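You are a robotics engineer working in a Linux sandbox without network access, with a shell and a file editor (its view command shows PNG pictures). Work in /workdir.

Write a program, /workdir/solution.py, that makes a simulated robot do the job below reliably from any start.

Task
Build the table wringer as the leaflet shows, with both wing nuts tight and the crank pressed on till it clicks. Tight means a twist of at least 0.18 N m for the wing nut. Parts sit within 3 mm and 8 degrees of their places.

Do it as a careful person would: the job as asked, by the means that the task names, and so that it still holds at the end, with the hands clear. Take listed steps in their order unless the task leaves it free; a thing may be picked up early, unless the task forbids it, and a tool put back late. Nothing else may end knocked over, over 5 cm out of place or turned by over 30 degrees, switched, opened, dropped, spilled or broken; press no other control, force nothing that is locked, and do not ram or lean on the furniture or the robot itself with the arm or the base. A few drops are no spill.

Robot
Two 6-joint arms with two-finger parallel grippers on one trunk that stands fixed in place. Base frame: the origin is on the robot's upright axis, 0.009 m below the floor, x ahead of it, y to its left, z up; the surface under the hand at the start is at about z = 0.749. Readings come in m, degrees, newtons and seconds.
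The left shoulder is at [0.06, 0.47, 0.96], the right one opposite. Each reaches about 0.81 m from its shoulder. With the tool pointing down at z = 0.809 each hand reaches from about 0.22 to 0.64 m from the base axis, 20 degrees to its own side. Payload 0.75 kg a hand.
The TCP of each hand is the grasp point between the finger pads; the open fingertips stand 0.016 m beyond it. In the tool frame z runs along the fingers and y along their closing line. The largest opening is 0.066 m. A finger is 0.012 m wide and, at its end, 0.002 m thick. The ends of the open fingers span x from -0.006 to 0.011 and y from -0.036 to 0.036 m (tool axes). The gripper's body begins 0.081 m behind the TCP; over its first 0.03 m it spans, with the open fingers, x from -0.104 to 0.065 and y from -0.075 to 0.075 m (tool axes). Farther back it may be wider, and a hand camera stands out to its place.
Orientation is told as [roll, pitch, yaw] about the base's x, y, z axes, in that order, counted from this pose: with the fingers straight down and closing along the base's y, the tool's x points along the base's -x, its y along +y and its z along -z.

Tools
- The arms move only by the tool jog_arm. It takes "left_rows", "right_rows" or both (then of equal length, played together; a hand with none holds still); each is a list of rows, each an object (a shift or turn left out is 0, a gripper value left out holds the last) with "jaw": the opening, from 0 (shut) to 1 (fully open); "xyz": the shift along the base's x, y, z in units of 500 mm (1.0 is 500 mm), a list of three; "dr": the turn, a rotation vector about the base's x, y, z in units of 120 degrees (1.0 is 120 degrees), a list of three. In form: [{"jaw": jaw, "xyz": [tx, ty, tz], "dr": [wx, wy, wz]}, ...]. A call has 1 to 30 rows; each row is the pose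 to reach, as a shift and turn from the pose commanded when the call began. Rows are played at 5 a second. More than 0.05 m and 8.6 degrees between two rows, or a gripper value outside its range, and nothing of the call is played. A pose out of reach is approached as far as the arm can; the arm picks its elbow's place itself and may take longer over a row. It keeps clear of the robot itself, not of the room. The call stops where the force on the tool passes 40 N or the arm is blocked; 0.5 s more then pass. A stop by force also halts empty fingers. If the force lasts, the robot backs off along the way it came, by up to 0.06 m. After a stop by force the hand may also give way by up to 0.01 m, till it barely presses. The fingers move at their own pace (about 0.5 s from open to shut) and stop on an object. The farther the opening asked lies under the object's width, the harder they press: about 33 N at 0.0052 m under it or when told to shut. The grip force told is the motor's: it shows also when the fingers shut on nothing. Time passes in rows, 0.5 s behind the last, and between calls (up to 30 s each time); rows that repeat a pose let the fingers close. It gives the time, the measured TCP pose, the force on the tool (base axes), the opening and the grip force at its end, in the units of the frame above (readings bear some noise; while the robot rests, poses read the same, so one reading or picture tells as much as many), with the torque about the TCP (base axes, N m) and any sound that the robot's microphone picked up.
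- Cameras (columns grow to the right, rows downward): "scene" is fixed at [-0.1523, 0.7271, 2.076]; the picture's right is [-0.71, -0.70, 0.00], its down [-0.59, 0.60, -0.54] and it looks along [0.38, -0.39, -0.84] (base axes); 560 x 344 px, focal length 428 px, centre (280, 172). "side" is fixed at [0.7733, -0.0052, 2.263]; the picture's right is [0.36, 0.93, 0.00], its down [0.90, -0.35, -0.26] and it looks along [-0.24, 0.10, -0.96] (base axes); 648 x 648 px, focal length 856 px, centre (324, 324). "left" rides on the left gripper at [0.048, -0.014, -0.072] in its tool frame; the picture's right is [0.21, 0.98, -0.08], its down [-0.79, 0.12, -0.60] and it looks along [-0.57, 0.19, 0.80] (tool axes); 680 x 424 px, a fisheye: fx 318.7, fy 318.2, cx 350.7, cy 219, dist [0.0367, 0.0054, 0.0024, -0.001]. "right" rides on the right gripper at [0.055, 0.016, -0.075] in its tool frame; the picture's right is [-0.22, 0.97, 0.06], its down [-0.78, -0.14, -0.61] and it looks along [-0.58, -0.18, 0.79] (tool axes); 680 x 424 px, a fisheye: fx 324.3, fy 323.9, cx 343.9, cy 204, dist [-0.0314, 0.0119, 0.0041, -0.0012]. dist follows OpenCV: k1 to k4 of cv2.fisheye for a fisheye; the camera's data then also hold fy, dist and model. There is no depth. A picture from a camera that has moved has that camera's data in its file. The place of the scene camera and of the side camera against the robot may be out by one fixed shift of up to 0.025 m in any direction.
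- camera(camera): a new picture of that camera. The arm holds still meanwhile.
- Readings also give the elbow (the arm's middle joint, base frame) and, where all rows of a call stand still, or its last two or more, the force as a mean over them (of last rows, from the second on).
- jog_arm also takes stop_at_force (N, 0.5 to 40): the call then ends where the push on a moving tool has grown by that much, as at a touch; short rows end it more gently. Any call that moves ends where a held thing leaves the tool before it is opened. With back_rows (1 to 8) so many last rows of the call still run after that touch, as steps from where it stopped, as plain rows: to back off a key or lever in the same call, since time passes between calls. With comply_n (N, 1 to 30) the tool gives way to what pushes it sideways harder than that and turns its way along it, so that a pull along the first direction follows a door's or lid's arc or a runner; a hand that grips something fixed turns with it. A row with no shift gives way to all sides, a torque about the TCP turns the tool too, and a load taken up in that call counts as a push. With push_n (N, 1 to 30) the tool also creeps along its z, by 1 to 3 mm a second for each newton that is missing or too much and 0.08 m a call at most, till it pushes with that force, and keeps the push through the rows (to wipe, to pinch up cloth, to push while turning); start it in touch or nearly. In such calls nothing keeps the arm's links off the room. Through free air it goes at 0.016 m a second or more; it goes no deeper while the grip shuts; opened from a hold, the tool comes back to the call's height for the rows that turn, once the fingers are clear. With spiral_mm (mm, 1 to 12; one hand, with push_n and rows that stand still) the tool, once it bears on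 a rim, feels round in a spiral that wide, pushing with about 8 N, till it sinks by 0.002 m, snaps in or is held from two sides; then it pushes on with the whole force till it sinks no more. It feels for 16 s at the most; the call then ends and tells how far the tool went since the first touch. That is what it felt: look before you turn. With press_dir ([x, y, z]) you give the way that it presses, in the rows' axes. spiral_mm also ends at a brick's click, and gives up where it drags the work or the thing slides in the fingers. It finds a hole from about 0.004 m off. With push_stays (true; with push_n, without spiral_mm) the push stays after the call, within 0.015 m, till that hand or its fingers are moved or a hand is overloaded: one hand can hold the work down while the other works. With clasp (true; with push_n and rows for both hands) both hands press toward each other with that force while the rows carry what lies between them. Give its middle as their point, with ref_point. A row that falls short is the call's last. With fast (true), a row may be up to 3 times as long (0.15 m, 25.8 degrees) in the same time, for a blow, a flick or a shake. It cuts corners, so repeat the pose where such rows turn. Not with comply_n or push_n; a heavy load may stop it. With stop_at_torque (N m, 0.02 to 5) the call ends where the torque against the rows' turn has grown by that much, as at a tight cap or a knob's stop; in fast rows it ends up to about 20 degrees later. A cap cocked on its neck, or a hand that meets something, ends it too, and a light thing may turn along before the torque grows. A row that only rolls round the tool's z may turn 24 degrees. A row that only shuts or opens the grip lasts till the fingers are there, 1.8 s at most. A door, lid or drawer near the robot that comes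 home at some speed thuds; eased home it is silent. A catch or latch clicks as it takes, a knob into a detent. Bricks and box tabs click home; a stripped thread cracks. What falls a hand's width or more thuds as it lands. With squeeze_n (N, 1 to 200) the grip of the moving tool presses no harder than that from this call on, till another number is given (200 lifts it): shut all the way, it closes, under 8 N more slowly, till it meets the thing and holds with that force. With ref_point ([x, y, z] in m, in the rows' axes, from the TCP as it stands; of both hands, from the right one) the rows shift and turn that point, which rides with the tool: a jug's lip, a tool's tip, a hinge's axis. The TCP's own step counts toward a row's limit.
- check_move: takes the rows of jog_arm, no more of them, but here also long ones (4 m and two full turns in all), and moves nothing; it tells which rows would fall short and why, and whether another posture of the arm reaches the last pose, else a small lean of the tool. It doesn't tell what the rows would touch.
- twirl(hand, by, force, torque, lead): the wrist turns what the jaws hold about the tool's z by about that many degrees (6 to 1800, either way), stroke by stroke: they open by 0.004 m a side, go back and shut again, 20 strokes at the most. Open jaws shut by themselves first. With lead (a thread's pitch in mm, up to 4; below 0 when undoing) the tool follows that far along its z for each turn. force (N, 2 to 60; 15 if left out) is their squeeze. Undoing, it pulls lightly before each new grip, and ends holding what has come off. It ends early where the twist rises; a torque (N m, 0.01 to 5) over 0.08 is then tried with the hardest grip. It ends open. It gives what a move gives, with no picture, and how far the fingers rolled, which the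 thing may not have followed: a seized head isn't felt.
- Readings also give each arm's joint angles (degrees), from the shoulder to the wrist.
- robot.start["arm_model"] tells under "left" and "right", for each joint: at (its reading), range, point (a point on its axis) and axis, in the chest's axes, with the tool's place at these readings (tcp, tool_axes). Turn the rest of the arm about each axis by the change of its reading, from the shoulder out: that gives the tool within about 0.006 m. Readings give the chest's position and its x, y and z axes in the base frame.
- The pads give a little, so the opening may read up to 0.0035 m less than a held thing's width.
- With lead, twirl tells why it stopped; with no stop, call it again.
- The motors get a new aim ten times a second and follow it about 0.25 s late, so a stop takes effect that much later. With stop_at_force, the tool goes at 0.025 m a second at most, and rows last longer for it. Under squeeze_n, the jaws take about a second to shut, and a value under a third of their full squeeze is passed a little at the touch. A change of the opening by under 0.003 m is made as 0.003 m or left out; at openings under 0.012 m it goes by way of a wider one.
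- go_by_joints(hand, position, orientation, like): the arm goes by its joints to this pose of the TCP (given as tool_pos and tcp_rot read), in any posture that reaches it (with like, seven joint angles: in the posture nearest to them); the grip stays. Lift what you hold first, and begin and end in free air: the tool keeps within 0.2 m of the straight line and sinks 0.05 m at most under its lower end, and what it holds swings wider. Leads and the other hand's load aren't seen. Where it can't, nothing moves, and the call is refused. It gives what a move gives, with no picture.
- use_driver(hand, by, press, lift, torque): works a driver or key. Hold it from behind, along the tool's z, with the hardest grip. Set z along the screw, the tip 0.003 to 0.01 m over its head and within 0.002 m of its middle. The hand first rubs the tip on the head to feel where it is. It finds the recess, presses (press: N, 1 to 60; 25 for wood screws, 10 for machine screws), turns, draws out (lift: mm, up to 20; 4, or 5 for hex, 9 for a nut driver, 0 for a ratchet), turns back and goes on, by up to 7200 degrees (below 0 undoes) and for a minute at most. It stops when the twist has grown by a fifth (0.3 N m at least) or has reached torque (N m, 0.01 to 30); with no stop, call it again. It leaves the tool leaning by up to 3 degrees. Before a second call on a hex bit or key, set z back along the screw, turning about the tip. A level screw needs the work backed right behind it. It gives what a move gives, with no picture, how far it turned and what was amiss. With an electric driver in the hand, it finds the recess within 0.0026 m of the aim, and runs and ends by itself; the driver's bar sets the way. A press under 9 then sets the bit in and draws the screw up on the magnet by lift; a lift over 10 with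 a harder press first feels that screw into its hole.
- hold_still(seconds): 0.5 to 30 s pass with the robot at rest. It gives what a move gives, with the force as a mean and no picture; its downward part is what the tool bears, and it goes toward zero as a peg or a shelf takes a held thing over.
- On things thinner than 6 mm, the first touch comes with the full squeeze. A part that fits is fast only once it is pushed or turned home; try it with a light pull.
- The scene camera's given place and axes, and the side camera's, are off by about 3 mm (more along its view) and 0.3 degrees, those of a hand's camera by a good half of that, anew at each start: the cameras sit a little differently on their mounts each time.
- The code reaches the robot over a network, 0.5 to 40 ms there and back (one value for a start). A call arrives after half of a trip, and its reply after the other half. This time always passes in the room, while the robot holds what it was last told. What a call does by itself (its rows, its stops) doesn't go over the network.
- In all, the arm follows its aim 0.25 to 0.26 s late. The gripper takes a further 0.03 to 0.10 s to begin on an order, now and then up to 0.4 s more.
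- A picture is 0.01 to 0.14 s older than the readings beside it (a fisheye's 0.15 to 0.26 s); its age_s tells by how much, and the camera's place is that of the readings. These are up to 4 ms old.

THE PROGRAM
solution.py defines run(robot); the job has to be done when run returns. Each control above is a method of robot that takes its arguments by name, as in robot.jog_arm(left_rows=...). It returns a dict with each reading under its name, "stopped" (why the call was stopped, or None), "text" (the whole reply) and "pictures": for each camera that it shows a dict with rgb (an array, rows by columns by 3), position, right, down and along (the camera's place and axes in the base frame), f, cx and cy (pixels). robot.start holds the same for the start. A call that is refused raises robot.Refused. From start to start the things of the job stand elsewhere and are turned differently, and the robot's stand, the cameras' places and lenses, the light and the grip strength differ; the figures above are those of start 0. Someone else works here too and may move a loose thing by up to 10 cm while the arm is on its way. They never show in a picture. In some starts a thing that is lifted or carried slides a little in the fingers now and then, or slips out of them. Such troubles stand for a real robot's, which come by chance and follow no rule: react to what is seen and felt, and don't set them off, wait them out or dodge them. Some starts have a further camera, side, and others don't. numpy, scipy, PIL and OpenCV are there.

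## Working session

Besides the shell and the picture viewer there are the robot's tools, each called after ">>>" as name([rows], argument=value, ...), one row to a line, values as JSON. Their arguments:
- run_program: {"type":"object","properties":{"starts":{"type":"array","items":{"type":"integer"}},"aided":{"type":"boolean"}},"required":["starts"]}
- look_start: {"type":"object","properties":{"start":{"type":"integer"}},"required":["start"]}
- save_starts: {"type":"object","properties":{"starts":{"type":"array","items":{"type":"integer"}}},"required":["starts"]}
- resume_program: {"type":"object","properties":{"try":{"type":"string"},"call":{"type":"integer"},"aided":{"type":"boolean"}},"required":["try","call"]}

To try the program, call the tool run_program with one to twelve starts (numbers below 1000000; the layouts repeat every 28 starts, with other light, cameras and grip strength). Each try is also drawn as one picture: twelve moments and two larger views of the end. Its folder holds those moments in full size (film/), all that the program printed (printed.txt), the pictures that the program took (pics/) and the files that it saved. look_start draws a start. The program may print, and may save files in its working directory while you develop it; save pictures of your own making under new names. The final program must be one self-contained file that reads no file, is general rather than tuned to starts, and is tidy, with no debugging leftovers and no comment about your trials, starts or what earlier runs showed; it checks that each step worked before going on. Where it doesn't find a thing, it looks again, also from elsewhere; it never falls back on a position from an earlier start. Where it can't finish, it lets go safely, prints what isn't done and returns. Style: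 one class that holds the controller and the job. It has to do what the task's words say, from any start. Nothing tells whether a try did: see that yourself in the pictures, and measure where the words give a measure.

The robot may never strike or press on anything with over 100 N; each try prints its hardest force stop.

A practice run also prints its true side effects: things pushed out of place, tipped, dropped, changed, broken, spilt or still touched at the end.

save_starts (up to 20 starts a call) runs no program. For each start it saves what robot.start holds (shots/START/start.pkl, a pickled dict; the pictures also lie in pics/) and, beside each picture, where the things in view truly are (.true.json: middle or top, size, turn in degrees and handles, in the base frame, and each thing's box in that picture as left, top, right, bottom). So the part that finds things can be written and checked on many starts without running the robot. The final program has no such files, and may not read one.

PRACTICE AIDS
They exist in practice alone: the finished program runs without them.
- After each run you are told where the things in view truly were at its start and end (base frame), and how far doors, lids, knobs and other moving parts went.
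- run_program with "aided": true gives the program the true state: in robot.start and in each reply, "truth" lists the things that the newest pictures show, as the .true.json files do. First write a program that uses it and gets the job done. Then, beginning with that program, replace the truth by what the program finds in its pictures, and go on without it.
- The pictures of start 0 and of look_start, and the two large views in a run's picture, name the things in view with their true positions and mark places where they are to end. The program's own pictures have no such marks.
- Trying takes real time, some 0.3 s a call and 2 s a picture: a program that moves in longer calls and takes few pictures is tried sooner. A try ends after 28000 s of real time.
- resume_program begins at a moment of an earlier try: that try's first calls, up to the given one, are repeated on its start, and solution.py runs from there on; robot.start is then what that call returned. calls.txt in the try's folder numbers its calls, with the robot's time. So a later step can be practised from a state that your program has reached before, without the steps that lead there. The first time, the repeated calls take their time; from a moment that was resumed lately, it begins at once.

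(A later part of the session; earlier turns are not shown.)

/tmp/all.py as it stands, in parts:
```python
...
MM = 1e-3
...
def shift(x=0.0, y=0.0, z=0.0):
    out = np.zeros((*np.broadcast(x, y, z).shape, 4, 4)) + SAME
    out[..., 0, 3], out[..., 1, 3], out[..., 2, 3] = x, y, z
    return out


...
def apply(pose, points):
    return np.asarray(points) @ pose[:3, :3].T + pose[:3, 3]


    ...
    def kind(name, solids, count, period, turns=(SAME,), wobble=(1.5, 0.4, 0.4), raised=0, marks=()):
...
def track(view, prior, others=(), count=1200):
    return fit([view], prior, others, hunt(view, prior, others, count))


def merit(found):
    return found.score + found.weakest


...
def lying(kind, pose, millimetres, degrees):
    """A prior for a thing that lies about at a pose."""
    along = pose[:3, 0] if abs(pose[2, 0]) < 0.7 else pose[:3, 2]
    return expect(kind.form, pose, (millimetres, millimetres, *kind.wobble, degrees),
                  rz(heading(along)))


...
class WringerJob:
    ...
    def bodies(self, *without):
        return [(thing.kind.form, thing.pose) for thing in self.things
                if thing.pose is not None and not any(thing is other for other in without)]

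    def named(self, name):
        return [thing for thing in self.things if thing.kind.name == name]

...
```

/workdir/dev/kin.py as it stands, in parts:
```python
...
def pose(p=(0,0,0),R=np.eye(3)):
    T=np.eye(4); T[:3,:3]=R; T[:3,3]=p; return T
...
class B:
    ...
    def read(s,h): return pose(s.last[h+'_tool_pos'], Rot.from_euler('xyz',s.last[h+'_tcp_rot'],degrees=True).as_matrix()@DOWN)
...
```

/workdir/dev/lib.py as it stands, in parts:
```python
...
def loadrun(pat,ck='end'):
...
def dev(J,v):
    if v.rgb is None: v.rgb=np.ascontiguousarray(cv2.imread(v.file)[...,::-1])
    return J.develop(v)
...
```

```bash
cd /workdir/dev; ./tl 064_start24 475 481 483 595; python - <<'E'
from lib import *
J,V,seen=loadrun('064_start24')
last=None
for n,T in seen:
    if 450<=n<=660:
        s=[(o['name'][:5],np.round(np.array(o['centre'])*1e3).tolist(),o['yaw'],o['tilt']) for o in T if 'cream' in o['name'] or 'frame' in o['name']]
        if n in(452,457,460,473,477,481,483,486,489,494,496,499,566,575,587,595,600,602,635,641,644,646,648,650,652,654): print(n,s)
for v in V:
    if 457<v.n<476: print(v.n,[ (p[:3,3]*1e3).round() for k,p in v.things if k=='cream roller' and p is not None], end=';')
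E
```

```text
452 [('green', [463.0, 353.0, 854.0], -99.0, 0), ('cream', [325.0, -9.0, 771.0], -7.0, 90)]
457 [('green', [463.0, 353.0, 854.0], -99.0, 0), ('cream', [328.0, -2.0, 771.0], 173.0, 90)]
460 [('green', [463.0, 353.0, 854.0], -99.0, 0), ('cream', [328.0, -2.0, 771.0], 173.0, 90)]
473 [('green', [463.0, 353.0, 854.0], -99.0, 0), ('cream', [328.0, -2.0, 771.0], 173.0, 90)]
477 [('green', [463.0, 353.0, 854.0], -99.0, 0), ('cream', [328.0, -2.0, 771.0], 173.0, 90)]
481 [('green', [463.0, 353.0, 854.0], -99.0, 0), ('cream', [325.0, 2.0, 796.0], -176.0, 100)]
483 [('green', [463.0, 353.0, 854.0], -99.0, 0), ('cream', [459.0, 324.0, 953.0], 180.0, 98)]
486 [('green', [463.0, 353.0, 854.0], -99.0, 0), ('cream', [458.0, 325.0, 943.0], 174.0, 92)]
489 [('green', [463.0, 353.0, 854.0], -99.0, 0), ('cream', [459.0, 334.0, 913.0], -152.0, 120)]
494 [('green', [463.0, 353.0, 854.0], -98.0, 0), ('cream', [302.0, 425.0, 765.0], -169.0, 90)]
496 [('green', [463.0, 353.0, 854.0], -98.0, 0), ('cream', [302.0, 425.0, 765.0], -169.0, 90)]
499 [('green', [463.0, 353.0, 854.0], -98.0, 0), ('cream', [302.0, 425.0, 765.0], -169.0, 90)]
566 [('green', [463.0, 353.0, 854.0], -98.0, 0), ('cream', [463.0, 372.0, 951.0], 172.0, 91)]
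575 [('green', [463.0, 353.0, 854.0], -98.0, 0), ('cream', [303.0, 425.0, 765.0], -173.0, 90)]
587 [('green', [463.0, 353.0, 854.0], -98.0, 0), ('cream', [465.0, 368.0, 950.0], 173.0, 91)]
595 [('green', [463.0, 353.0, 854.0], -98.0, 0), ('cream', [466.0, 371.0, 950.0], 173.0, 91)]
600 [('green', [463.0, 353.0, 854.0], -98.0, 0), ('cream', [465.0, 373.0, 916.0], -172.0, 108)]
602 [('green', [463.0, 353.0, 854.0], -98.0, 0), ('cream', [466.0, 367.0, 901.0], -173.0, 113)]
635 [('green', [463.0, 353.0, 854.0], -99.0, 0), ('cream', [467.0, 379.0, 950.0], 175.0, 93)]
641 [('green', [463.0, 353.0, 854.0], -99.0, 0), ('cream', [469.0, 381.0, 937.0], 180.0, 98)]
644 [('green', [463.0, 353.0, 854.0], -99.0, 0), ('cream', [469.0, 380.0, 937.0], 180.0, 98)]
646 [('green', [463.0, 353.0, 854.0], -99.0, 0), ('cream', [469.0, 380.0, 937.0], 180.0, 98)]
648 [('green', [500.0, 347.0, 869.0], -99.0, 18), ('cream', [532.0, 371.0, 948.0], -177.0, 98)]
650 [('green', [576.0, 337.0, 867.0], -98.0, 53), ('cream', [645.0, 358.0, 916.0], -102.0, 96)]
652 [('green', [624.0, 304.0, 793.0], -107.0, 102), ('cream', [714.0, 304.0, 768.0], -46.0, 92)]
463 [];465 [];467 [array([341.,  57., 766.])];469 [array([341.,  57., 766.])];471 [array([341.,  57., 766.])];473 [array([341.,  57., 766.])];475 [array([341.,  57., 767.])];
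```

View /tmp/t.jpg

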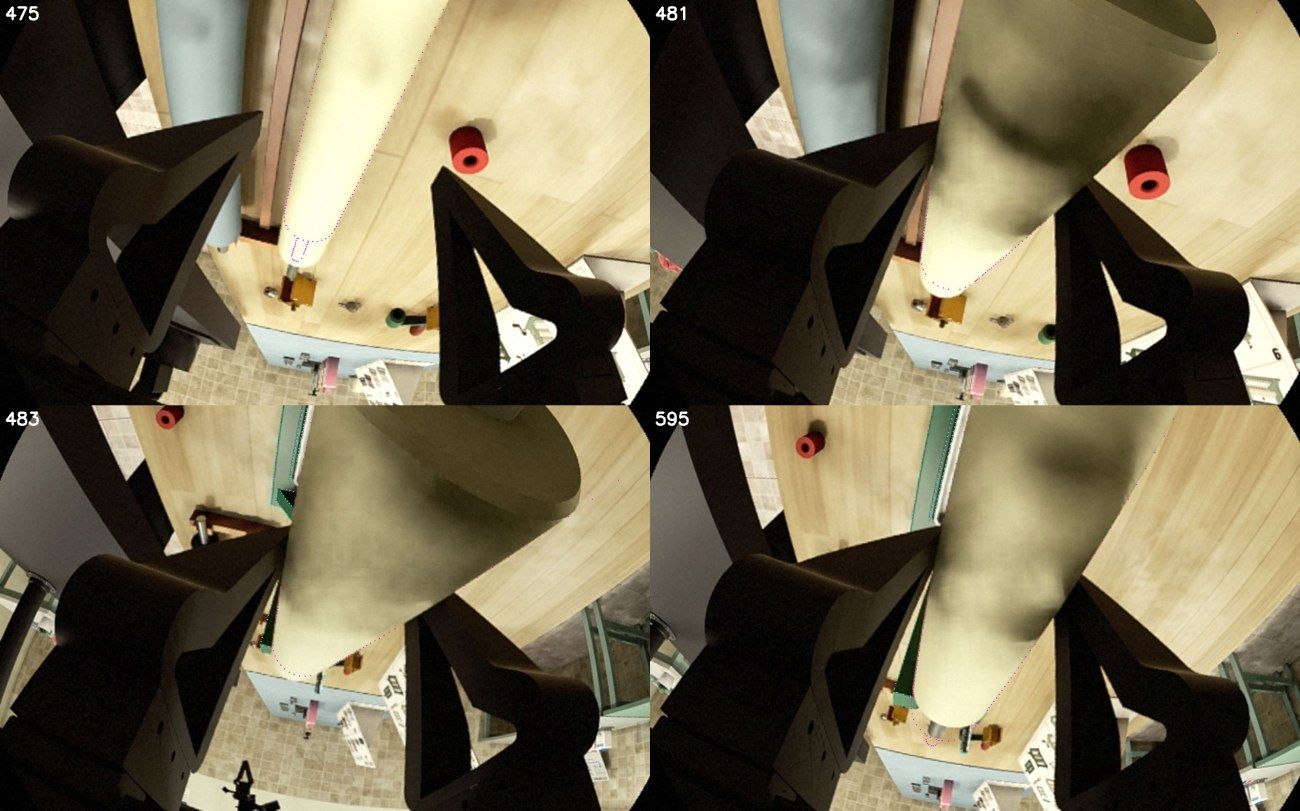

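```bash
cd /workdir/dev; awk '$1>=632 && $1<=650' ../runs/064_start24/moves.txt | sed -E 's/ +/ /g; s/ sag.*//' | cut -c1-190; echo; ./lo 064_start16 495 556 "frame frame" | cut -c1-130; sed -n '/^def find_large/,/^def /p;/^def lying/,/^def /p;/^def marks_shown/,/^def /p' ../src/f_find.py
```

```text
632 line lower 8 dq [-0.7 1. 0.5 0.2 -0.9 -0.3] eq [ 0.6 -1. -1. -0.2 1.1 -0.6] err [ 3. 3. 12.3 -0.3 -0.7 0.9]
633 line lower 8 dq [-0.5 1.3 0.4 0.2 -0.9 0.6] eq [ 0.4 -1.1 -0.9 -0.2 1.3 -1.2] err [ 2.1 1.8 13.3 -0.4 -0.5 1.2]
634 line lower 8 dq [-0.2 1.4 0.5 0.3 -1.1 1.3] eq [ 0.2 -1.2 -0.7 -0.2 1.4 -1.3] err [ 0.4 0.2 13.1 -0.4 -0.2 1.1]
635 line insert 4 dq [ 0.1 -1.5 -1.3 0.9 3.2 -0.2] eq [-0.2 0.6 -0.3 -0. 0.3 -0.6] err [ 0.3 -1.3 -2.6 -0. 0.7 0.3]
637 line back_out 3 dq [-0. -0.4 -0.7 0.1 1.1 -0.4] eq [ 0.2 0. 0.2 0.2 -0.2 0.3] err [-0.1 1.8 -1. 0.2 -0.1 -0.1]
641 line let_down 17 dq [ 0. 11.3 8.4 -3.6 -18.3 8.2] eq [ 0.7 -10.5 -4.6 1.3 12.1 -4.7] err [ 3.1 1. 99.9 -1.3 -2.4 0.4]
643 withdraw release 4 dq [ 1.9 -2.5 -3.9 0.9 6.6 -0.8] eq [ 0.1 -0.1 0.3 0.1 0.1 -0.4] err [-1.6 1.1 -1. 0.1 0.4 0.4]
644 travel inspect 6 dq [-19.9 6.7 -1.8 16.1 -10.7 12.5] eq [ 2.4 -1. 0.3 1.5 3.9 -7. ] err [-14.4 22.6 5.5 0.9 3.7 8.5]
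645 travel inspect 6 dq [ 19.7 -10. 7.6 -0.9 -1.4 -1.4] eq [ 0.7 0.2 -0.4 -0.6 -0.6 2. ] err [ 4.1 3.6 1.1 -0.3 -0.9 -1. ]
648 travel inspect 5 dq [ -4.6 19.8 -27.7 1. 10.6 -7.6] eq [ 1.8 -1.4 1.1 0.7 0.4 0.2] err [-6.1 17.7 6. 0.7 0.1 1.4]
650 travel inspect 7 dq [ 10.1 24. -26.9 -1.8 3.7 11.6] eq [-7.6 -0.6 -3.5 -2.8 -0.6 -3.7] err [ 8.4 -88.5 26.7 -3.4 -4. -3.7]

 0 0 == checkpoint find cpu 0
 495 752 seated beari s53 w45 n97 [0.5 1.1 -1.3 -0.2 0.1 0 ] 
 495 752 SEAT beari [-1.2 0.6 -1.6 0 -0.3 -0.1] [-1 1.6 -0.3] tilt 0 yaw 95.0 z [0.81, 0.831]
 495 752 == checkpoint crea1 cpu 116
 495 752 LEG cream right cost 43.5 at [371.1 -47.4 771.3] tilt 32 [417.4 -96.4 769 ]
 498 760 lying cream s46 w29 n105 [-3.8 8.5 2.1 0.8 -0.2 1.6] 
 500 762 lying cream s36 w30 n96 [0.4 0 0.4 0.1 0 0 ] 
 502 764 grasp cream [-1.3 -0.5 -0.6 -0.3 0.1 0.2] 
 505 767 load cream s38 w37 n60 [0.2 0 0.1 0.1 -1 0.1] dw -0.5
 507 769 load cream s41 w40 n59 [0 0 0 0 0 0.] dw -0.5
 509 772 down cream [-2.5 0.4 -1.7 -0.1 0 0.3] 
 511 777 slid cream [-1.4 -3.7 -2.4 0.2 -0.3 -0.2] 
 513 779 LEG cream left cost 28.2 at [438.6 25.4 769 ] tilt 44 [600.6 356.6 769 ]
 516 789 lying cream s19 w20 n87 [-0.2 -3 -1.3 -0.2 0 -0.3] 
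 518 791 lying cream s13 w14 n83 [0.5 -0.2 0.1 -0.2 0 -0.5] 
 518 791 SETBACK it is not where it was [advance>grasp>see_lying]
 520 794 LEG cream left cost 33.2 at [438.3 22.4 769.5] tilt 44 [600.6 356.6 769 ]
 522 797 lying cream s20 w21 n82 [-0.2 -1 -2 0.1 0 0.1] 
 524 799 lying cream s12 w13 n84 [-0.1 0 0.6 0 0 -0.4] 
 524 799 SETBACK it is not where it was [advance>grasp>see_lying]
 526 802 LEG cream left cost 34.8 at [438.2 21.4 769.3] tilt 44 [600.6 356.6 769 ]
 528 805 lying cream s19 w21 n85 [-0.3 -0.8 -1.7 0.2 0 0 ] 
 530 807 lying cream s11 w13 n85 [0.1 -0.1 0.4 -0.2 0 -0.4] 
 530 807 SETBACK it is not where it was [advance>grasp>see_lying]
 532 810 LEG cream left cost 37.0 at [437.9 20.6 769.1] tilt 44 [600.6 356.6 769 ]
 534 813 lying cream s21 w22 n86 [0.1 -0.1 -1.7 -0.1 0 -0.1] 
 536 815 lying cream s14 w15 n85 [0.4 -0.1 0.6 0.1 0 -0.4] 
 536 815 SETBACK it is not where it was [advance>grasp>see_lying]
 538 818 LEG cream left cost 38.7 at [437.9 20.6 769.1] tilt 44 [600.6 356.6 769 ]
 540 822 lying cream s20 w22 n90 [-0.1 -0.1 -1.8 0 0 -0.1] 
 542 823 lying cream s13 w15 n87 [0.3 -0.1 0.7 -0.2 0 -0.2] 
 542 823 SETBACK it is not where it was [advance>grasp>see_lying]
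 544 827 LEG cream left cost 40.5 at [437.8 20.5 769 ] tilt 44 [600.6 356.6 769 ]
 546 830 lying cream s19 w20 n88 [0 -0.2 -1.5 0.1 0 0.4] 
 548 832 lying cream s15 w16 n87 [0.3 -0.2 0.3 -0.2 0 -0.6] 
 550 834 grasp cream [3.6 -0.5 2 -0.5 -0.3 1.2] 
 553 837 load cream s18 w18 n30 [0.1 0 0.1 0.1 -0.3 0.3] dw -0.5
 554 839 STOP jog_arm stopped in row 5 (left hand): the arm was blocked; the commanded pose is now the measured one
 554 839 SETBACK the arm was stopped on its way [advance>put_down>travel]
The wringer is built.
def lying(kind, pose, millimetres, degrees):
    """A prior for a thing that lies about at a pose."""
    along = pose[:3, 0] if abs(pose[2, 0]) < 0.7 else pose[:3, 2]
    return expect(kind.form, pose, (millimetres, millimetres, *kind.wobble, degrees),
                  rz(heading(along)))


def lie_of(kind, pose):
def find_large(views, kind, lie, spots, yaws, others):
    """Poses among the spots in which a large thing shows by both its paints and its edges."""
    finds = []
    for guess in sweep(views, kind.form, lie, spots, yaws, 3):
        near = best_views(views, kind.form, guess.pose, others, 3)
        if near:
            pose = track(near[0], lying(kind, guess.pose, 10, 2.5), others).pose
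            found = fit(near, lying(kind, pose, 10, 2.5), others, reaches=(10, 6, 4))
            finds.append(Record(kind=kind, pose=found.pose, score=guess.score + found.score))
    return finds


def marks_shown(view, kind, pose, others):
def marks_shown(view, kind, pose, others):
    """How much of a thing's marks a view shows, and could show, as it lies and end for end."""
    pose, shown = fit([view], lying(kind, pose, 4, 1), others).pose, np.zeros((2, 2))
    slides = np.mgrid[-2:3, -2:3].reshape(2, -1, 1).transpose(1, 2, 0)
    for i, turned in enumerate((pose, pose @ rz(180))):
        edge = edges_in(view, kind.marks, turned, [(kind.form, turned), *others], 1.5)
        if len(edge.pixels) > 5:
            shown[:, i] = support(view, edge, edge.pixels + slides, 1.2).sum(1).max(), len(edge.pixels)
    return shown


def mosaic(views, spots, others=()):
```

```bash
cd /workdir/dev; cat > q19.py <<'E'
# lying rollers: multi-start along the axis
from lib import *
for run in sys.argv[1:]:
    J,V,seen=loadrun(run); L=open(J.dir+'/out.txt').read().split('\n'); byn={v.n:v for v in V}; TR=dict(seen); c=0
    for i,l in enumerate(L):
        m=re.match(r'\s*(\d+)\s+\d+\s+lying (cream|grey)',l)
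        if not(m and 'LEG' in L[i-1]): continue
        n=int(m[1]); t=J.named(m[2]+' roller')[0]; v=byn[n]; J.arms[v.hand].bias=v.bias; v=dev(J,v)
        for th,(nm,p) in zip(J.things,v.things): th.pose=p
        o=[o for k,T in seen if k<=n for o in T if m[2] in o['name'] and 'roller' in o['name']][-1]; out=[]
        for dx in range(-60,61,15):
            f=track(v,lying(t.kind,t.pose@shift(dx*MM),7,3),J.bodies(t),400)
            out.append((merit(f),(apply(f.pose,t.kind.form.centre)-o['centre'])@t.pose[:3,0]*1e3,f.score,f.weakest,dx))
        F=lambda r:'%5.1f s%2.0f w%2.0f'%(r[1],r[2]*100,r[3]*100); b=max(out); sec=max(r for r in out if abs(r[1]-b[1])>8)
        print(run[-7:],n,m[2][:4],v.hand[0],'| at0',F(out[4]),'| best',F(b),'| 2nd',F(sec)); v.rgb=v.light=v.odds=v.blurred=None; c+=1
        if c>3: break
E
python q19.py 064_start24 064_start16 064_start17 064_start19 064_start20 064_start21 064_start23 063_start10 063_start15 063_start8
```

```text
start24 452 crea l | at0   8.5 s42 w35 | best  10.0 s47 w38 | 2nd  28.6 s39 w16
start24 475 crea l | at0 -45.4 s39 w13 | best   6.3 s49 w28 | 2nd -30.3 s42 w16
start24 499 crea l | at0  31.6 s35 w10 | best   5.7 s49 w41 | 2nd  97.7 s29 w17
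start24 577 crea l | at0  33.3 s34 w 8 | best   4.7 s47 w44 | 2nd  61.9 s32 w13
start16 498 crea r | at0   1.0 s42 w19 | best  -7.0 s46 w28 | 2nd -23.6 s45 w27
start16 516 crea l | at0  -1.3 s20 w20 | best  -1.3 s20 w20 | 2nd -20.2 s17 w18
start16 522 crea l | at0  -0.1 s20 w21 | best  -0.1 s20 w21 | 2nd -10.0 s17 w19
start16 528 crea l | at0   0.8 s19 w21 | best   0.8 s19 w21 | 2nd  11.0 s18 w18
start17 269 crea l | at0   5.5 s64 w48 | best   6.3 s65 w48 | 2nd  32.7 s51 w12
start17 290 grey l | at0  -5.8 s57 w46 | best  -4.9 s56 w48 | 2nd -32.7 s42 w10
start19 240 crea l | at0   4.8 s47 w46 | best   2.2 s48 w47 | 2nd  25.1 s38 w23
start19 281 grey l | at0  -4.0 s65 w41 | best  -4.0 s65 w41 | 2nd  19.7 s54 w12
start20 358 crea l | at0   3.6 s44 w44 | best   3.6 s44 w44 | 2nd  39.2 s30 w17
start20 401 grey l | at0  -2.8 s53 w42 | best  -4.7 s52 w43 | 2nd  25.5 s43 w16
start21 246 crea l | at0  -5.8 s49 w39 | best  -5.8 s49 w39 | 2nd -24.1 s40 w11
start21 267 grey l | at0   6.0 s46 w45 | best   6.0 s46 w45 | 2nd -28.0 s33 w 9
start23 285 crea l | at0  -5.7 s57 w46 | best  -7.1 s59 w45 | 2nd -50.7 s44 w19
start23 323 grey l | at0   1.3 s53 w43 | best   3.3 s53 w46 | 2nd -26.6 s39 w11
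start10 426 crea r | at0 -16.7 s39 w 9 | best  14.2 s45 w24 | 2nd  56.9 s45 w23
start10 444 crea l | at0  -2.8 s34 w29 | best  -0.0 s35 w29 | 2nd -42.2 s29 w13
start10 481 grey l | at0   2.7 s65 w44 | best   2.7 s65 w44 | 2nd  21.0 s57 w16
start15 272 crea r | at0  -2.7 s60 w46 | best  -4.1 s61 w47 | 2nd  27.4 s46 w10
start15 288 crea l | at0   5.7 s46 w41 | best   7.9 s48 w42 | 2nd -26.8 s32 w10
start15 310 grey r | at0  -1.5 s64 w48 | best  -1.5 s64 w48 | 2nd  11.2 s53 w 8
start15 325 grey l | at0   0.3 s61 w41 | best   0.3 s61 w41 | 2nd -41.5 s44 w 9
_start8 332 crea r | at0  -3.5 s60 w61 | best  -3.5 s60 w61 | 2nd -43.2 s40 w 9
_start8 350 crea l | at0   1.2 s42 w35 | best   1.2 s42 w35 | 2nd  25.5 s34 w11
_start8 373 grey r | at0   5.1 s58 w35 | best   8.6 s61 w35 | 2nd  17.5 s55 w24
_start8 388 grey l | at0   1.9 s63 w51 | best   1.9 s63 w51 | 2nd  22.3 s43 w13
```

```bash
cd /workdir/dev; awk '($1>=551 && $1<=562) || ($1>=570 && $1<=575) || ($1>=588 && $1<=594)' ../runs/064_start16/moves.txt | sed -E 's/ +/ /g; s/ sag \[[^]]*\]//; s/ lag.*//' | cut -c1-220; ./lo 064_start16 554 625 "frame frame|lying|load|grasp cr|lineup" | cut -c1-130; sed -n '/^def safest_route/,/^def /p' ../src/f_plan.py; sed -n '/^def raised/,/^def /p' ../src/f_plan.py; python - <<'E'
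from lib import *
J,V,seen=loadrun('064_start16')
for n,T in seen:
    s=[(o['name'][:8],np.round(np.array(o['centre'])*1e3).astype(int).tolist(),o['yaw'],o['tilt']) for o in T if 'cream' in o['name'] or 'frame' in o['name'] or 'grey top' in o['name']]
    if n in(513,553,554,572,573,590,591,600): print(n,s)
E
```

```text
552 withdraw advance 4 dq [ 0. -5.8 0.6 7. 2.1 -8.4] eq [-0. 3.7 0.4 0.2 -0.7 0.9] err [-11.1 1.8 -38.2 0.9 3.3 -0.3] q [-38.4 43.7 90. -62.5 34.2 118.2]
554 travel put_down 24 dq [37.2 -5.7 8.5 -9. -3.4 8.4] eq [-36.7 5.6 -8.8 16.2 6.8 -18.3] err [-159.7 -306.6 -24.6 2.4 8.9 -38.6] q [-38. 43.6 89.6 -54.8 37.7 107.7]
557 travel put_down 9 dq [-0.2 0.5 -4.1 -3.7 5.7 14.7] eq [-0.1 0.3 1. 0.2 -0.9 -0.2] err [-5. 1.5 -9.1 0.6 1. 0.5] q [-38.2 44.3 86.6 -58.3 42.4 122.4]
559 settle put_down 2 dq [ 0. 1.5 -1.5 -0. 0. 0.1] eq [-0. -1.5 -0.7 0.1 0.4 -0.3] err [ 7.1 -1.3 18.5 -0.3 -1.8 -0.2] q [-38.3 44.3 84.1 -58.4 43.6 122.2]
560 line put_down 6 dq [ 0.1 3.2 1. -3. -1.6 4.3] eq [-0.1 -0.8 -0.4 -0. 0.2 0.1] err [ 4.3 -1.5 10.1 -0.1 -1.2 -0.3] q [-38.3 46.7 84.7 -61.4 42.1 126.6]
561 line put_down 1 dq [ 0.1 1.2 0.3 -0.3 -0.3 0.3] eq [-0.1 -1. -0.5 0.3 0.4 0.1] err [ 4.3 -2. 11.4 0. -1.3 -0.7] q [-38.3 46.9 84.6 -61.5 42.1 127.1]
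571 withdraw advance 4 dq [-0. -5.6 0.6 4. 2.6 -5.8] eq [ 0.2 4.9 -0.6 0.3 0.7 -0.9] err [-12.3 1. -44.2 -0.5 5.3 0.2] q [-37.5 48.3 82.1 -55.9 48.1 120.4]
573 travel put_down 25 dq [ 37.2 -9.2 16.3 -20. -15. 11.8] eq [-36.8 9. -16.2 22.5 17.9 -16.9] err [-179.9 -315.6 -21.6 2. 10.4 -51.9] q [-37.2 48. 82.3 -53.2 51. 115. ]
589 withdraw advance 4 dq [ 0. -5.6 0.6 8.8 2.3 -9.8] eq [-0.1 4.4 -0.2 0.8 -0.2 -1. ] err [-11.5 0.5 -44.4 0.1 4.5 0.4] q [ -5.7 46.4 85.3 -57.4 27.8 103.7]
591 travel put_down 6 dq [ 3.7 -8.3 12.3 -9.6 1.7 18.6] eq [ -1.6 4.2 -4.3 6.7 0.6 -11.3] err [ 3.6 -11.5 -23.9 -0.9 5.2 1.9] q [ -3.6 42.3 93.2 -59.8 30.2 110.5]
594 travel put_down 6 dq [ 4. -0.2 -4.9 6.6 13.6 -9.3] eq [-0.3 1.2 -0.5 1.2 -0.3 -0.4] err [ -1.8 -0.3 -10.7 0.9 0.8 -0.5] q [ -0. 43.3 87.6 -51.3 43.5 100. ]
 0 0 == checkpoint find cpu 0
 554 839 STOP jog_arm stopped in row 5 (left hand): the arm was blocked; the commanded pose is now the measured one
 554 839 SETBACK the arm was stopped on its way [advance>put_down>travel]
 561 848 down cream [2.1 -4.2 6.5 -0.8 -1.1 -0.7] 
 563 851 LEG cream left cost 35.9 at [415.6 17.4 769 ] tilt 44 [600.6 356.6 769 ]
 573 863 STOP jog_arm stopped in row 5 (left hand): the arm was blocked; the commanded pose is now the measured one
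 573 863 SETBACK the arm was stopped on its way [advance>put_down>travel]
 580 875 down cream [8.1 -0.7 19.2 0 -2.3 0 ] 
 582 879 LEG cream left cost 93.2 at [653.1 317.4 769 ] tilt 44 [600.6 356.6 769 ]
 591 890 STOP jog_arm stopped in row 5 (left hand): the force on the tool passed its limit at 40 N (the readings are from after th
 591 890 SETBACK the arm was stopped on its way [advance>put_down>travel]
 598 899 down cream [1.7 0.1 2.5 -0.3 -0.7 0 ] 
 600 902 LEG cream left cost 7.2 at [606.7 345.5 769 ] tilt 20 seat
 616 922 lower 87 cream [0.2 0.1 2.6 0.1 -0.1 0.2] 
 617 924 lower -1 cream [-0.5 1 2.3 0.2 0 0.3] 
 621 929 seated cream s25 w24 n89 [0.2 -1.3 0.8 0.1 0 -0.4] 
 621 929 SEAT cream [1.3 0.1 1.1 0 0.3 -0.4] [0.5 -0.2 1.7] tilt 90 yaw -175.0 z [0.808, 0.858]
 623 932 seated cream s27 w28 n144 [-0.3 -0.3 0.9 -0.2 0 0 ] 
 623 932 SEAT cream [0.7 -0.3 1.2 0 -0.1 -0.1] [0.5 -0.2 1.7] tilt 90 yaw -175.0 z [0.808, 0.858]
 623 932 == checkpoint grey1 cpu 145
 623 932 LEG grey left cost 1.7 at [300.3 -8.8 771.3] tilt 20 seat
The wringer is built.
def safest_route(arm, goal, carried, ground):
    """Postures from the arm's aim to the goal that keep the hand and its load off the relief.

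    It also gives the clearance of each step.
    """
    heights = (0, 0.04, 0.1, 0.17, 0.26)
    ups, downs = ([raised(arm, joints, height) for height in heights
                   if not height or forward(arm.name, joints)[2, 3] + height < ground.table + 0.42]
                  for joints in (arm.aim, goal))

    def leg(a, b):
        path = np.linspace(a, b, 2 + int(norm((b - a) * [1, 1, 0.6, 0.4, 0.4, 0.3]) / 1.5))
        tools = biased(arm.name, arm.bias, path)
        points = np.concatenate([apply_each(tools, carried), arm_points(tools, path)], 1)
        clear = clearance(ground, points)
        risk = np.array([400, 60, 25, 10, 4, 2, 1])[clear]
        return Record(cost=(risk[1:] + risk[:-1]) @ norm(np.diff(points, axis=0)).max(1),
                      path=path[1:], clear=clear[1:])

    climbs, descents = ([leg(a, b) for a, b in zip(ups, ups[1:])],
                        [leg(b, a) for a, b in zip(downs, downs[1:])])
    legs = min(([*climbs[:i], leg(ups[i], downs[j]), *descents[:j][::-1]]
                for i, j in np.ndindex(len(ups), len(downs))),
               key=lambda legs: sum(leg.cost for leg in legs))
    return np.vstack([arm.aim, *(leg.path for leg in legs)]), np.hstack([leg.clear for leg in legs])


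def seat_of(name, end, scale):
def raised(arm, joints, height):
    """The posture with the tool that much higher, drawn in as far as the arm's reach demands."""
    if not height:
        return joints
    pose = shift(z=height) @ forward(arm.name, joints)
    wrist = pose[:3, 3] - HAND * pose[:3, 2] - SHOULDER[arm.name]
    most = np.sqrt(max(0.598 ** 2 - wrist[2] ** 2, 0.01))
    pose[:2, 3] -= unit(wrist[:2]) * max(0, norm(wrist[:2]) - most)
    return np.clip(postures(arm.name, pose), JOINT_LOW, JOINT_HIGH)


def way_off(arm, tool, ground):
513 [('green wr', [448, 405, 855], -85.0, 0), ('cream dr', [440, 21, 768], -10.0, 90), ('grey top', [298, -12, 774], 165.0, 90)]
553 [('green wr', [448, 405, 855], -85.0, 0), ('cream dr', [433, 29, 774], -6.0, 91), ('grey top', [295, -11, 774], 166.0, 90)]
554 [('green wr', [448, 405, 855], -85.0, 0), ('cream dr', [423, 40, 768], -10.0, 90), ('grey top', [287, -9, 774], 170.0, 90)]
572 [('green wr', [448, 405, 855], -85.0, 0), ('cream dr', [409, 21, 768], -23.0, 90), ('grey top', [286, -9, 774], 170.0, 90)]
573 [('green wr', [448, 405, 855], -85.0, 0), ('cream dr', [401, 29, 768], -23.0, 90), ('grey top', [286, -8, 774], 170.0, 90)]
590 [('green wr', [448, 405, 855], -85.0, 0), ('cream dr', [652, 317, 768], 34.0, 90), ('grey top', [285, -8, 774], 170.0, 90)]
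591 [('green wr', [448, 405, 855], -85.0, 0), ('cream dr', [614, 330, 768], 31.0, 90), ('grey top', [285, -8, 774], 170.0, 90)]
600 [('green wr', [448, 405, 855], -85.0, 0), ('cream dr', [612, 341, 768], -151.0, 90), ('grey top', [285, -8, 774], 170.0, 90)]
```

```bash
cd /workdir/dev; ./lo 064_start21 470 530 "frame frame|lying|load|grasp|lineup" | cut -c1-90 | awk '{printf "%s |", $0}' | sed -E 's/ +/ /g'; echo; echo; ./lo 064_start23 770 790 "frame frame|lying|load|grasp|lineup" | cut -c1-90| awk '{printf "%s |", $0}' | sed -E 's/ +/ /g'; echo;  ./lo 064_start23 856 915 "frame frame|load|grasp|lineup" | cut -c1-110 | head; grep -n "LEG wing" ../runs/064_start23/out.txt
```

```text
 0 0 == checkpoint find cpu 0 | 471 694 LEG wing left cost 0.1 at [398.6 109.2 753.6] tilt 0 seat | 485 715 lower 4 wing [-0.9 -1.8 2.5 -0.6 0.2 -0.1] | 488 722 pulltest 12.5 wing [3.1 0.8 7.9 4.9 -2.9 0 ] | 494 736 lower 4 wing [0 -0.5 1.3 -0.3 0 0.3] | 497 742 pulltest 11.9 wing [1.9 -1.7 6 3.2 -1.5 0 ] | 503 756 lower 4 wing [0.4 -1.3 1.4 -0.5 -0.1 0 ] | 506 763 pulltest 12.1 wing [0.3 -1.2 5.7 0.6 -0.8 0 ] | 512 777 lower 4 wing [0 0.2 -0.5 0.4 -0.2 -0.3] | 515 784 pulltest 10.8 wing [-0.6 -2.2 4.4 0.2 0.2 0 ] | 521 798 lower 4 wing [0.2 -0.1 -1 0.4 -0.3 0.2] | 524 804 pulltest 11.8 wing [-0.4 5.3 -2.1 1.1 -0.4 0 ] | 526 808 TEXT heard: thud | 529 813 nut wing s9 w9 n113 [1.6 1.5 0.8 0 0 46.3] | 529 813 SETBACK it is not on its stud [persist>fit_part>tighten] |The wringer is built. |

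 0 0 == checkpoint find cpu 0 | 770 1169 lower 5 wing [-1.5 -0.3 5.3 -0.4 0.2 0 ] | 773 1176 pulltest 12.7 wing [-2.9 -1.5 8.7 -1.1 0.6 0 ] | 779 1190 lower 5 wing [-0.2 -0.6 0.3 -0.2 0.3 0.5] | 782 1196 pulltest 12.5 wing [-3.2 -2.8 -3.8 0.5 -0.8 0 ] | 783 1198 STOP jog_arm stopped in row 1 (left hand): the held thing left the tool; the com | 783 1198 SETBACK it has slipped out of the fingers [line>follow>follow] | 789 1205 nut wing s36 w36 n119 [-0.1 -0.7 -0.4 0 0 74.3] |The wringer is built. |
 0 0 == checkpoint find cpu 0
 856 1321 == checkpoint wing-1 cpu 174
 899 1384 SETBACK it is nowhere to be seen [persist>fit_part>search_again]
The wringer is built.
482: 686 1002 LEG wing  right cost 8.4 at [ 371.5 -394.5  747.4] tilt 42 [392.   66.5 740.4]
489: 702 1026 LEG wing  left cost 0.1 at [392.   66.5 750.4] tilt 0 seat
627: 936 1430 LEG wing  left cost 13.1 at [250.3 140.6 747.3] tilt 21 [409.7 129.  748.3]
634: 951 1452 LEG wing  left cost 7.7 at [399.  126.1 747.4] tilt 43 [395.1 184.7 740.4]
641: 965 1473 LEG wing  left cost 0.0 at [395.1 184.7 750.4] tilt 0 seat
```

```bash
cd /workdir/dev; for d in ../runs/06[134]*; do echo -n "${d##*start}: "; grep -E "pulltest|checkpoint wing|not on its stud" $d/out.txt | sed -E 's/.*checkpoint.*/|/; s/.*not on.*/LOST/; s/.*pulltest ([0-9.-]+) wing +\[ *([^ ]+) +([^ ]+) +([^ ]+).*/(\2 \3 \4)/' | tr '\n' ' '; echo; done | cut -c1-260; ./tl 064_start21 484 488 520 524; python - <<'E'
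import cv2,numpy as np
I=[cv2.imread('/workdir/runs/064_start21/v%04d.jpg'%n) for n in (484,488,520,524)]
cv2.imwrite('/tmp/t.jpg',np.hstack([i[260:560,520:840] for i in I]))
E
```

```text
1: | (1.6 -1.7 -6.4) | (1.8 -1.5 -4.9) 
13: | (1.1 -0.8 -8.) | 
14: | (-0.5 0.5 -7.6) | (-0.7 0.8 -6.8) 
2: | (1. 1.3 -5.6) | (0.1 0.9 -5.5) 
27: | (0.7 0.9 -7.7) | (1.4 0.4 -6.4) 
4: | (-0.1 0.9 -7.2) | (0.6 0.3 -7.1) 
6: | (1. 1.5 -5.4) | (-0.5 0.1 -5.7) 
0: 
10: | (0.5 0.3 -5.7) | (-0.5 -0.4 -4.8) 
11: | (0.9 0.6 -7.7) | (1. -0.6 -7.1) 
12: | (1.6 1.2 -5.3) | (-0.7 0.6 -3.4) 
15: 
7: | (1.5 -0.7 -6.9) | (1.1 -0.7 -6.3) 
8: | (-0.4 -0.7 -5.1) | (-1. -1. -6.3) 
16: | (-0.8 -0.6 -7.) | (0.8 -0.5 -6.3) 
17: | (-0.7 2. -4.8) | (-2. 1.3 -5.7) 
19: | (2.3 1. -5.1) | (-0.1 0.5 -5.2) 
20: | (1.9 1.7 -4.7) | (-1.7 0.9 -5.5) 
21: | (3.1 0.8 7.9) (1.9 -1.7 6.) (0.3 -1.2 5.7) (-0.6 -2.2 4.4) (-0.4 5.3 -2.1) LOST (-1. -0.1 -5.9) | (-1.7 0.6 -5.8) 
23: | (-1.2 -1.7 5.9) (-2.6 -0.3 3.8) (-2.8 -0.4 6.1) (-2. -1.3 9.) (-2.1 -1.4 9.7) (-2.2 -0.5 5.7) (-2.9 -1.5 8.7) (-3.2 -2.8 -3.8) | (0.3 -2.1 -9.2) 
24: 
```

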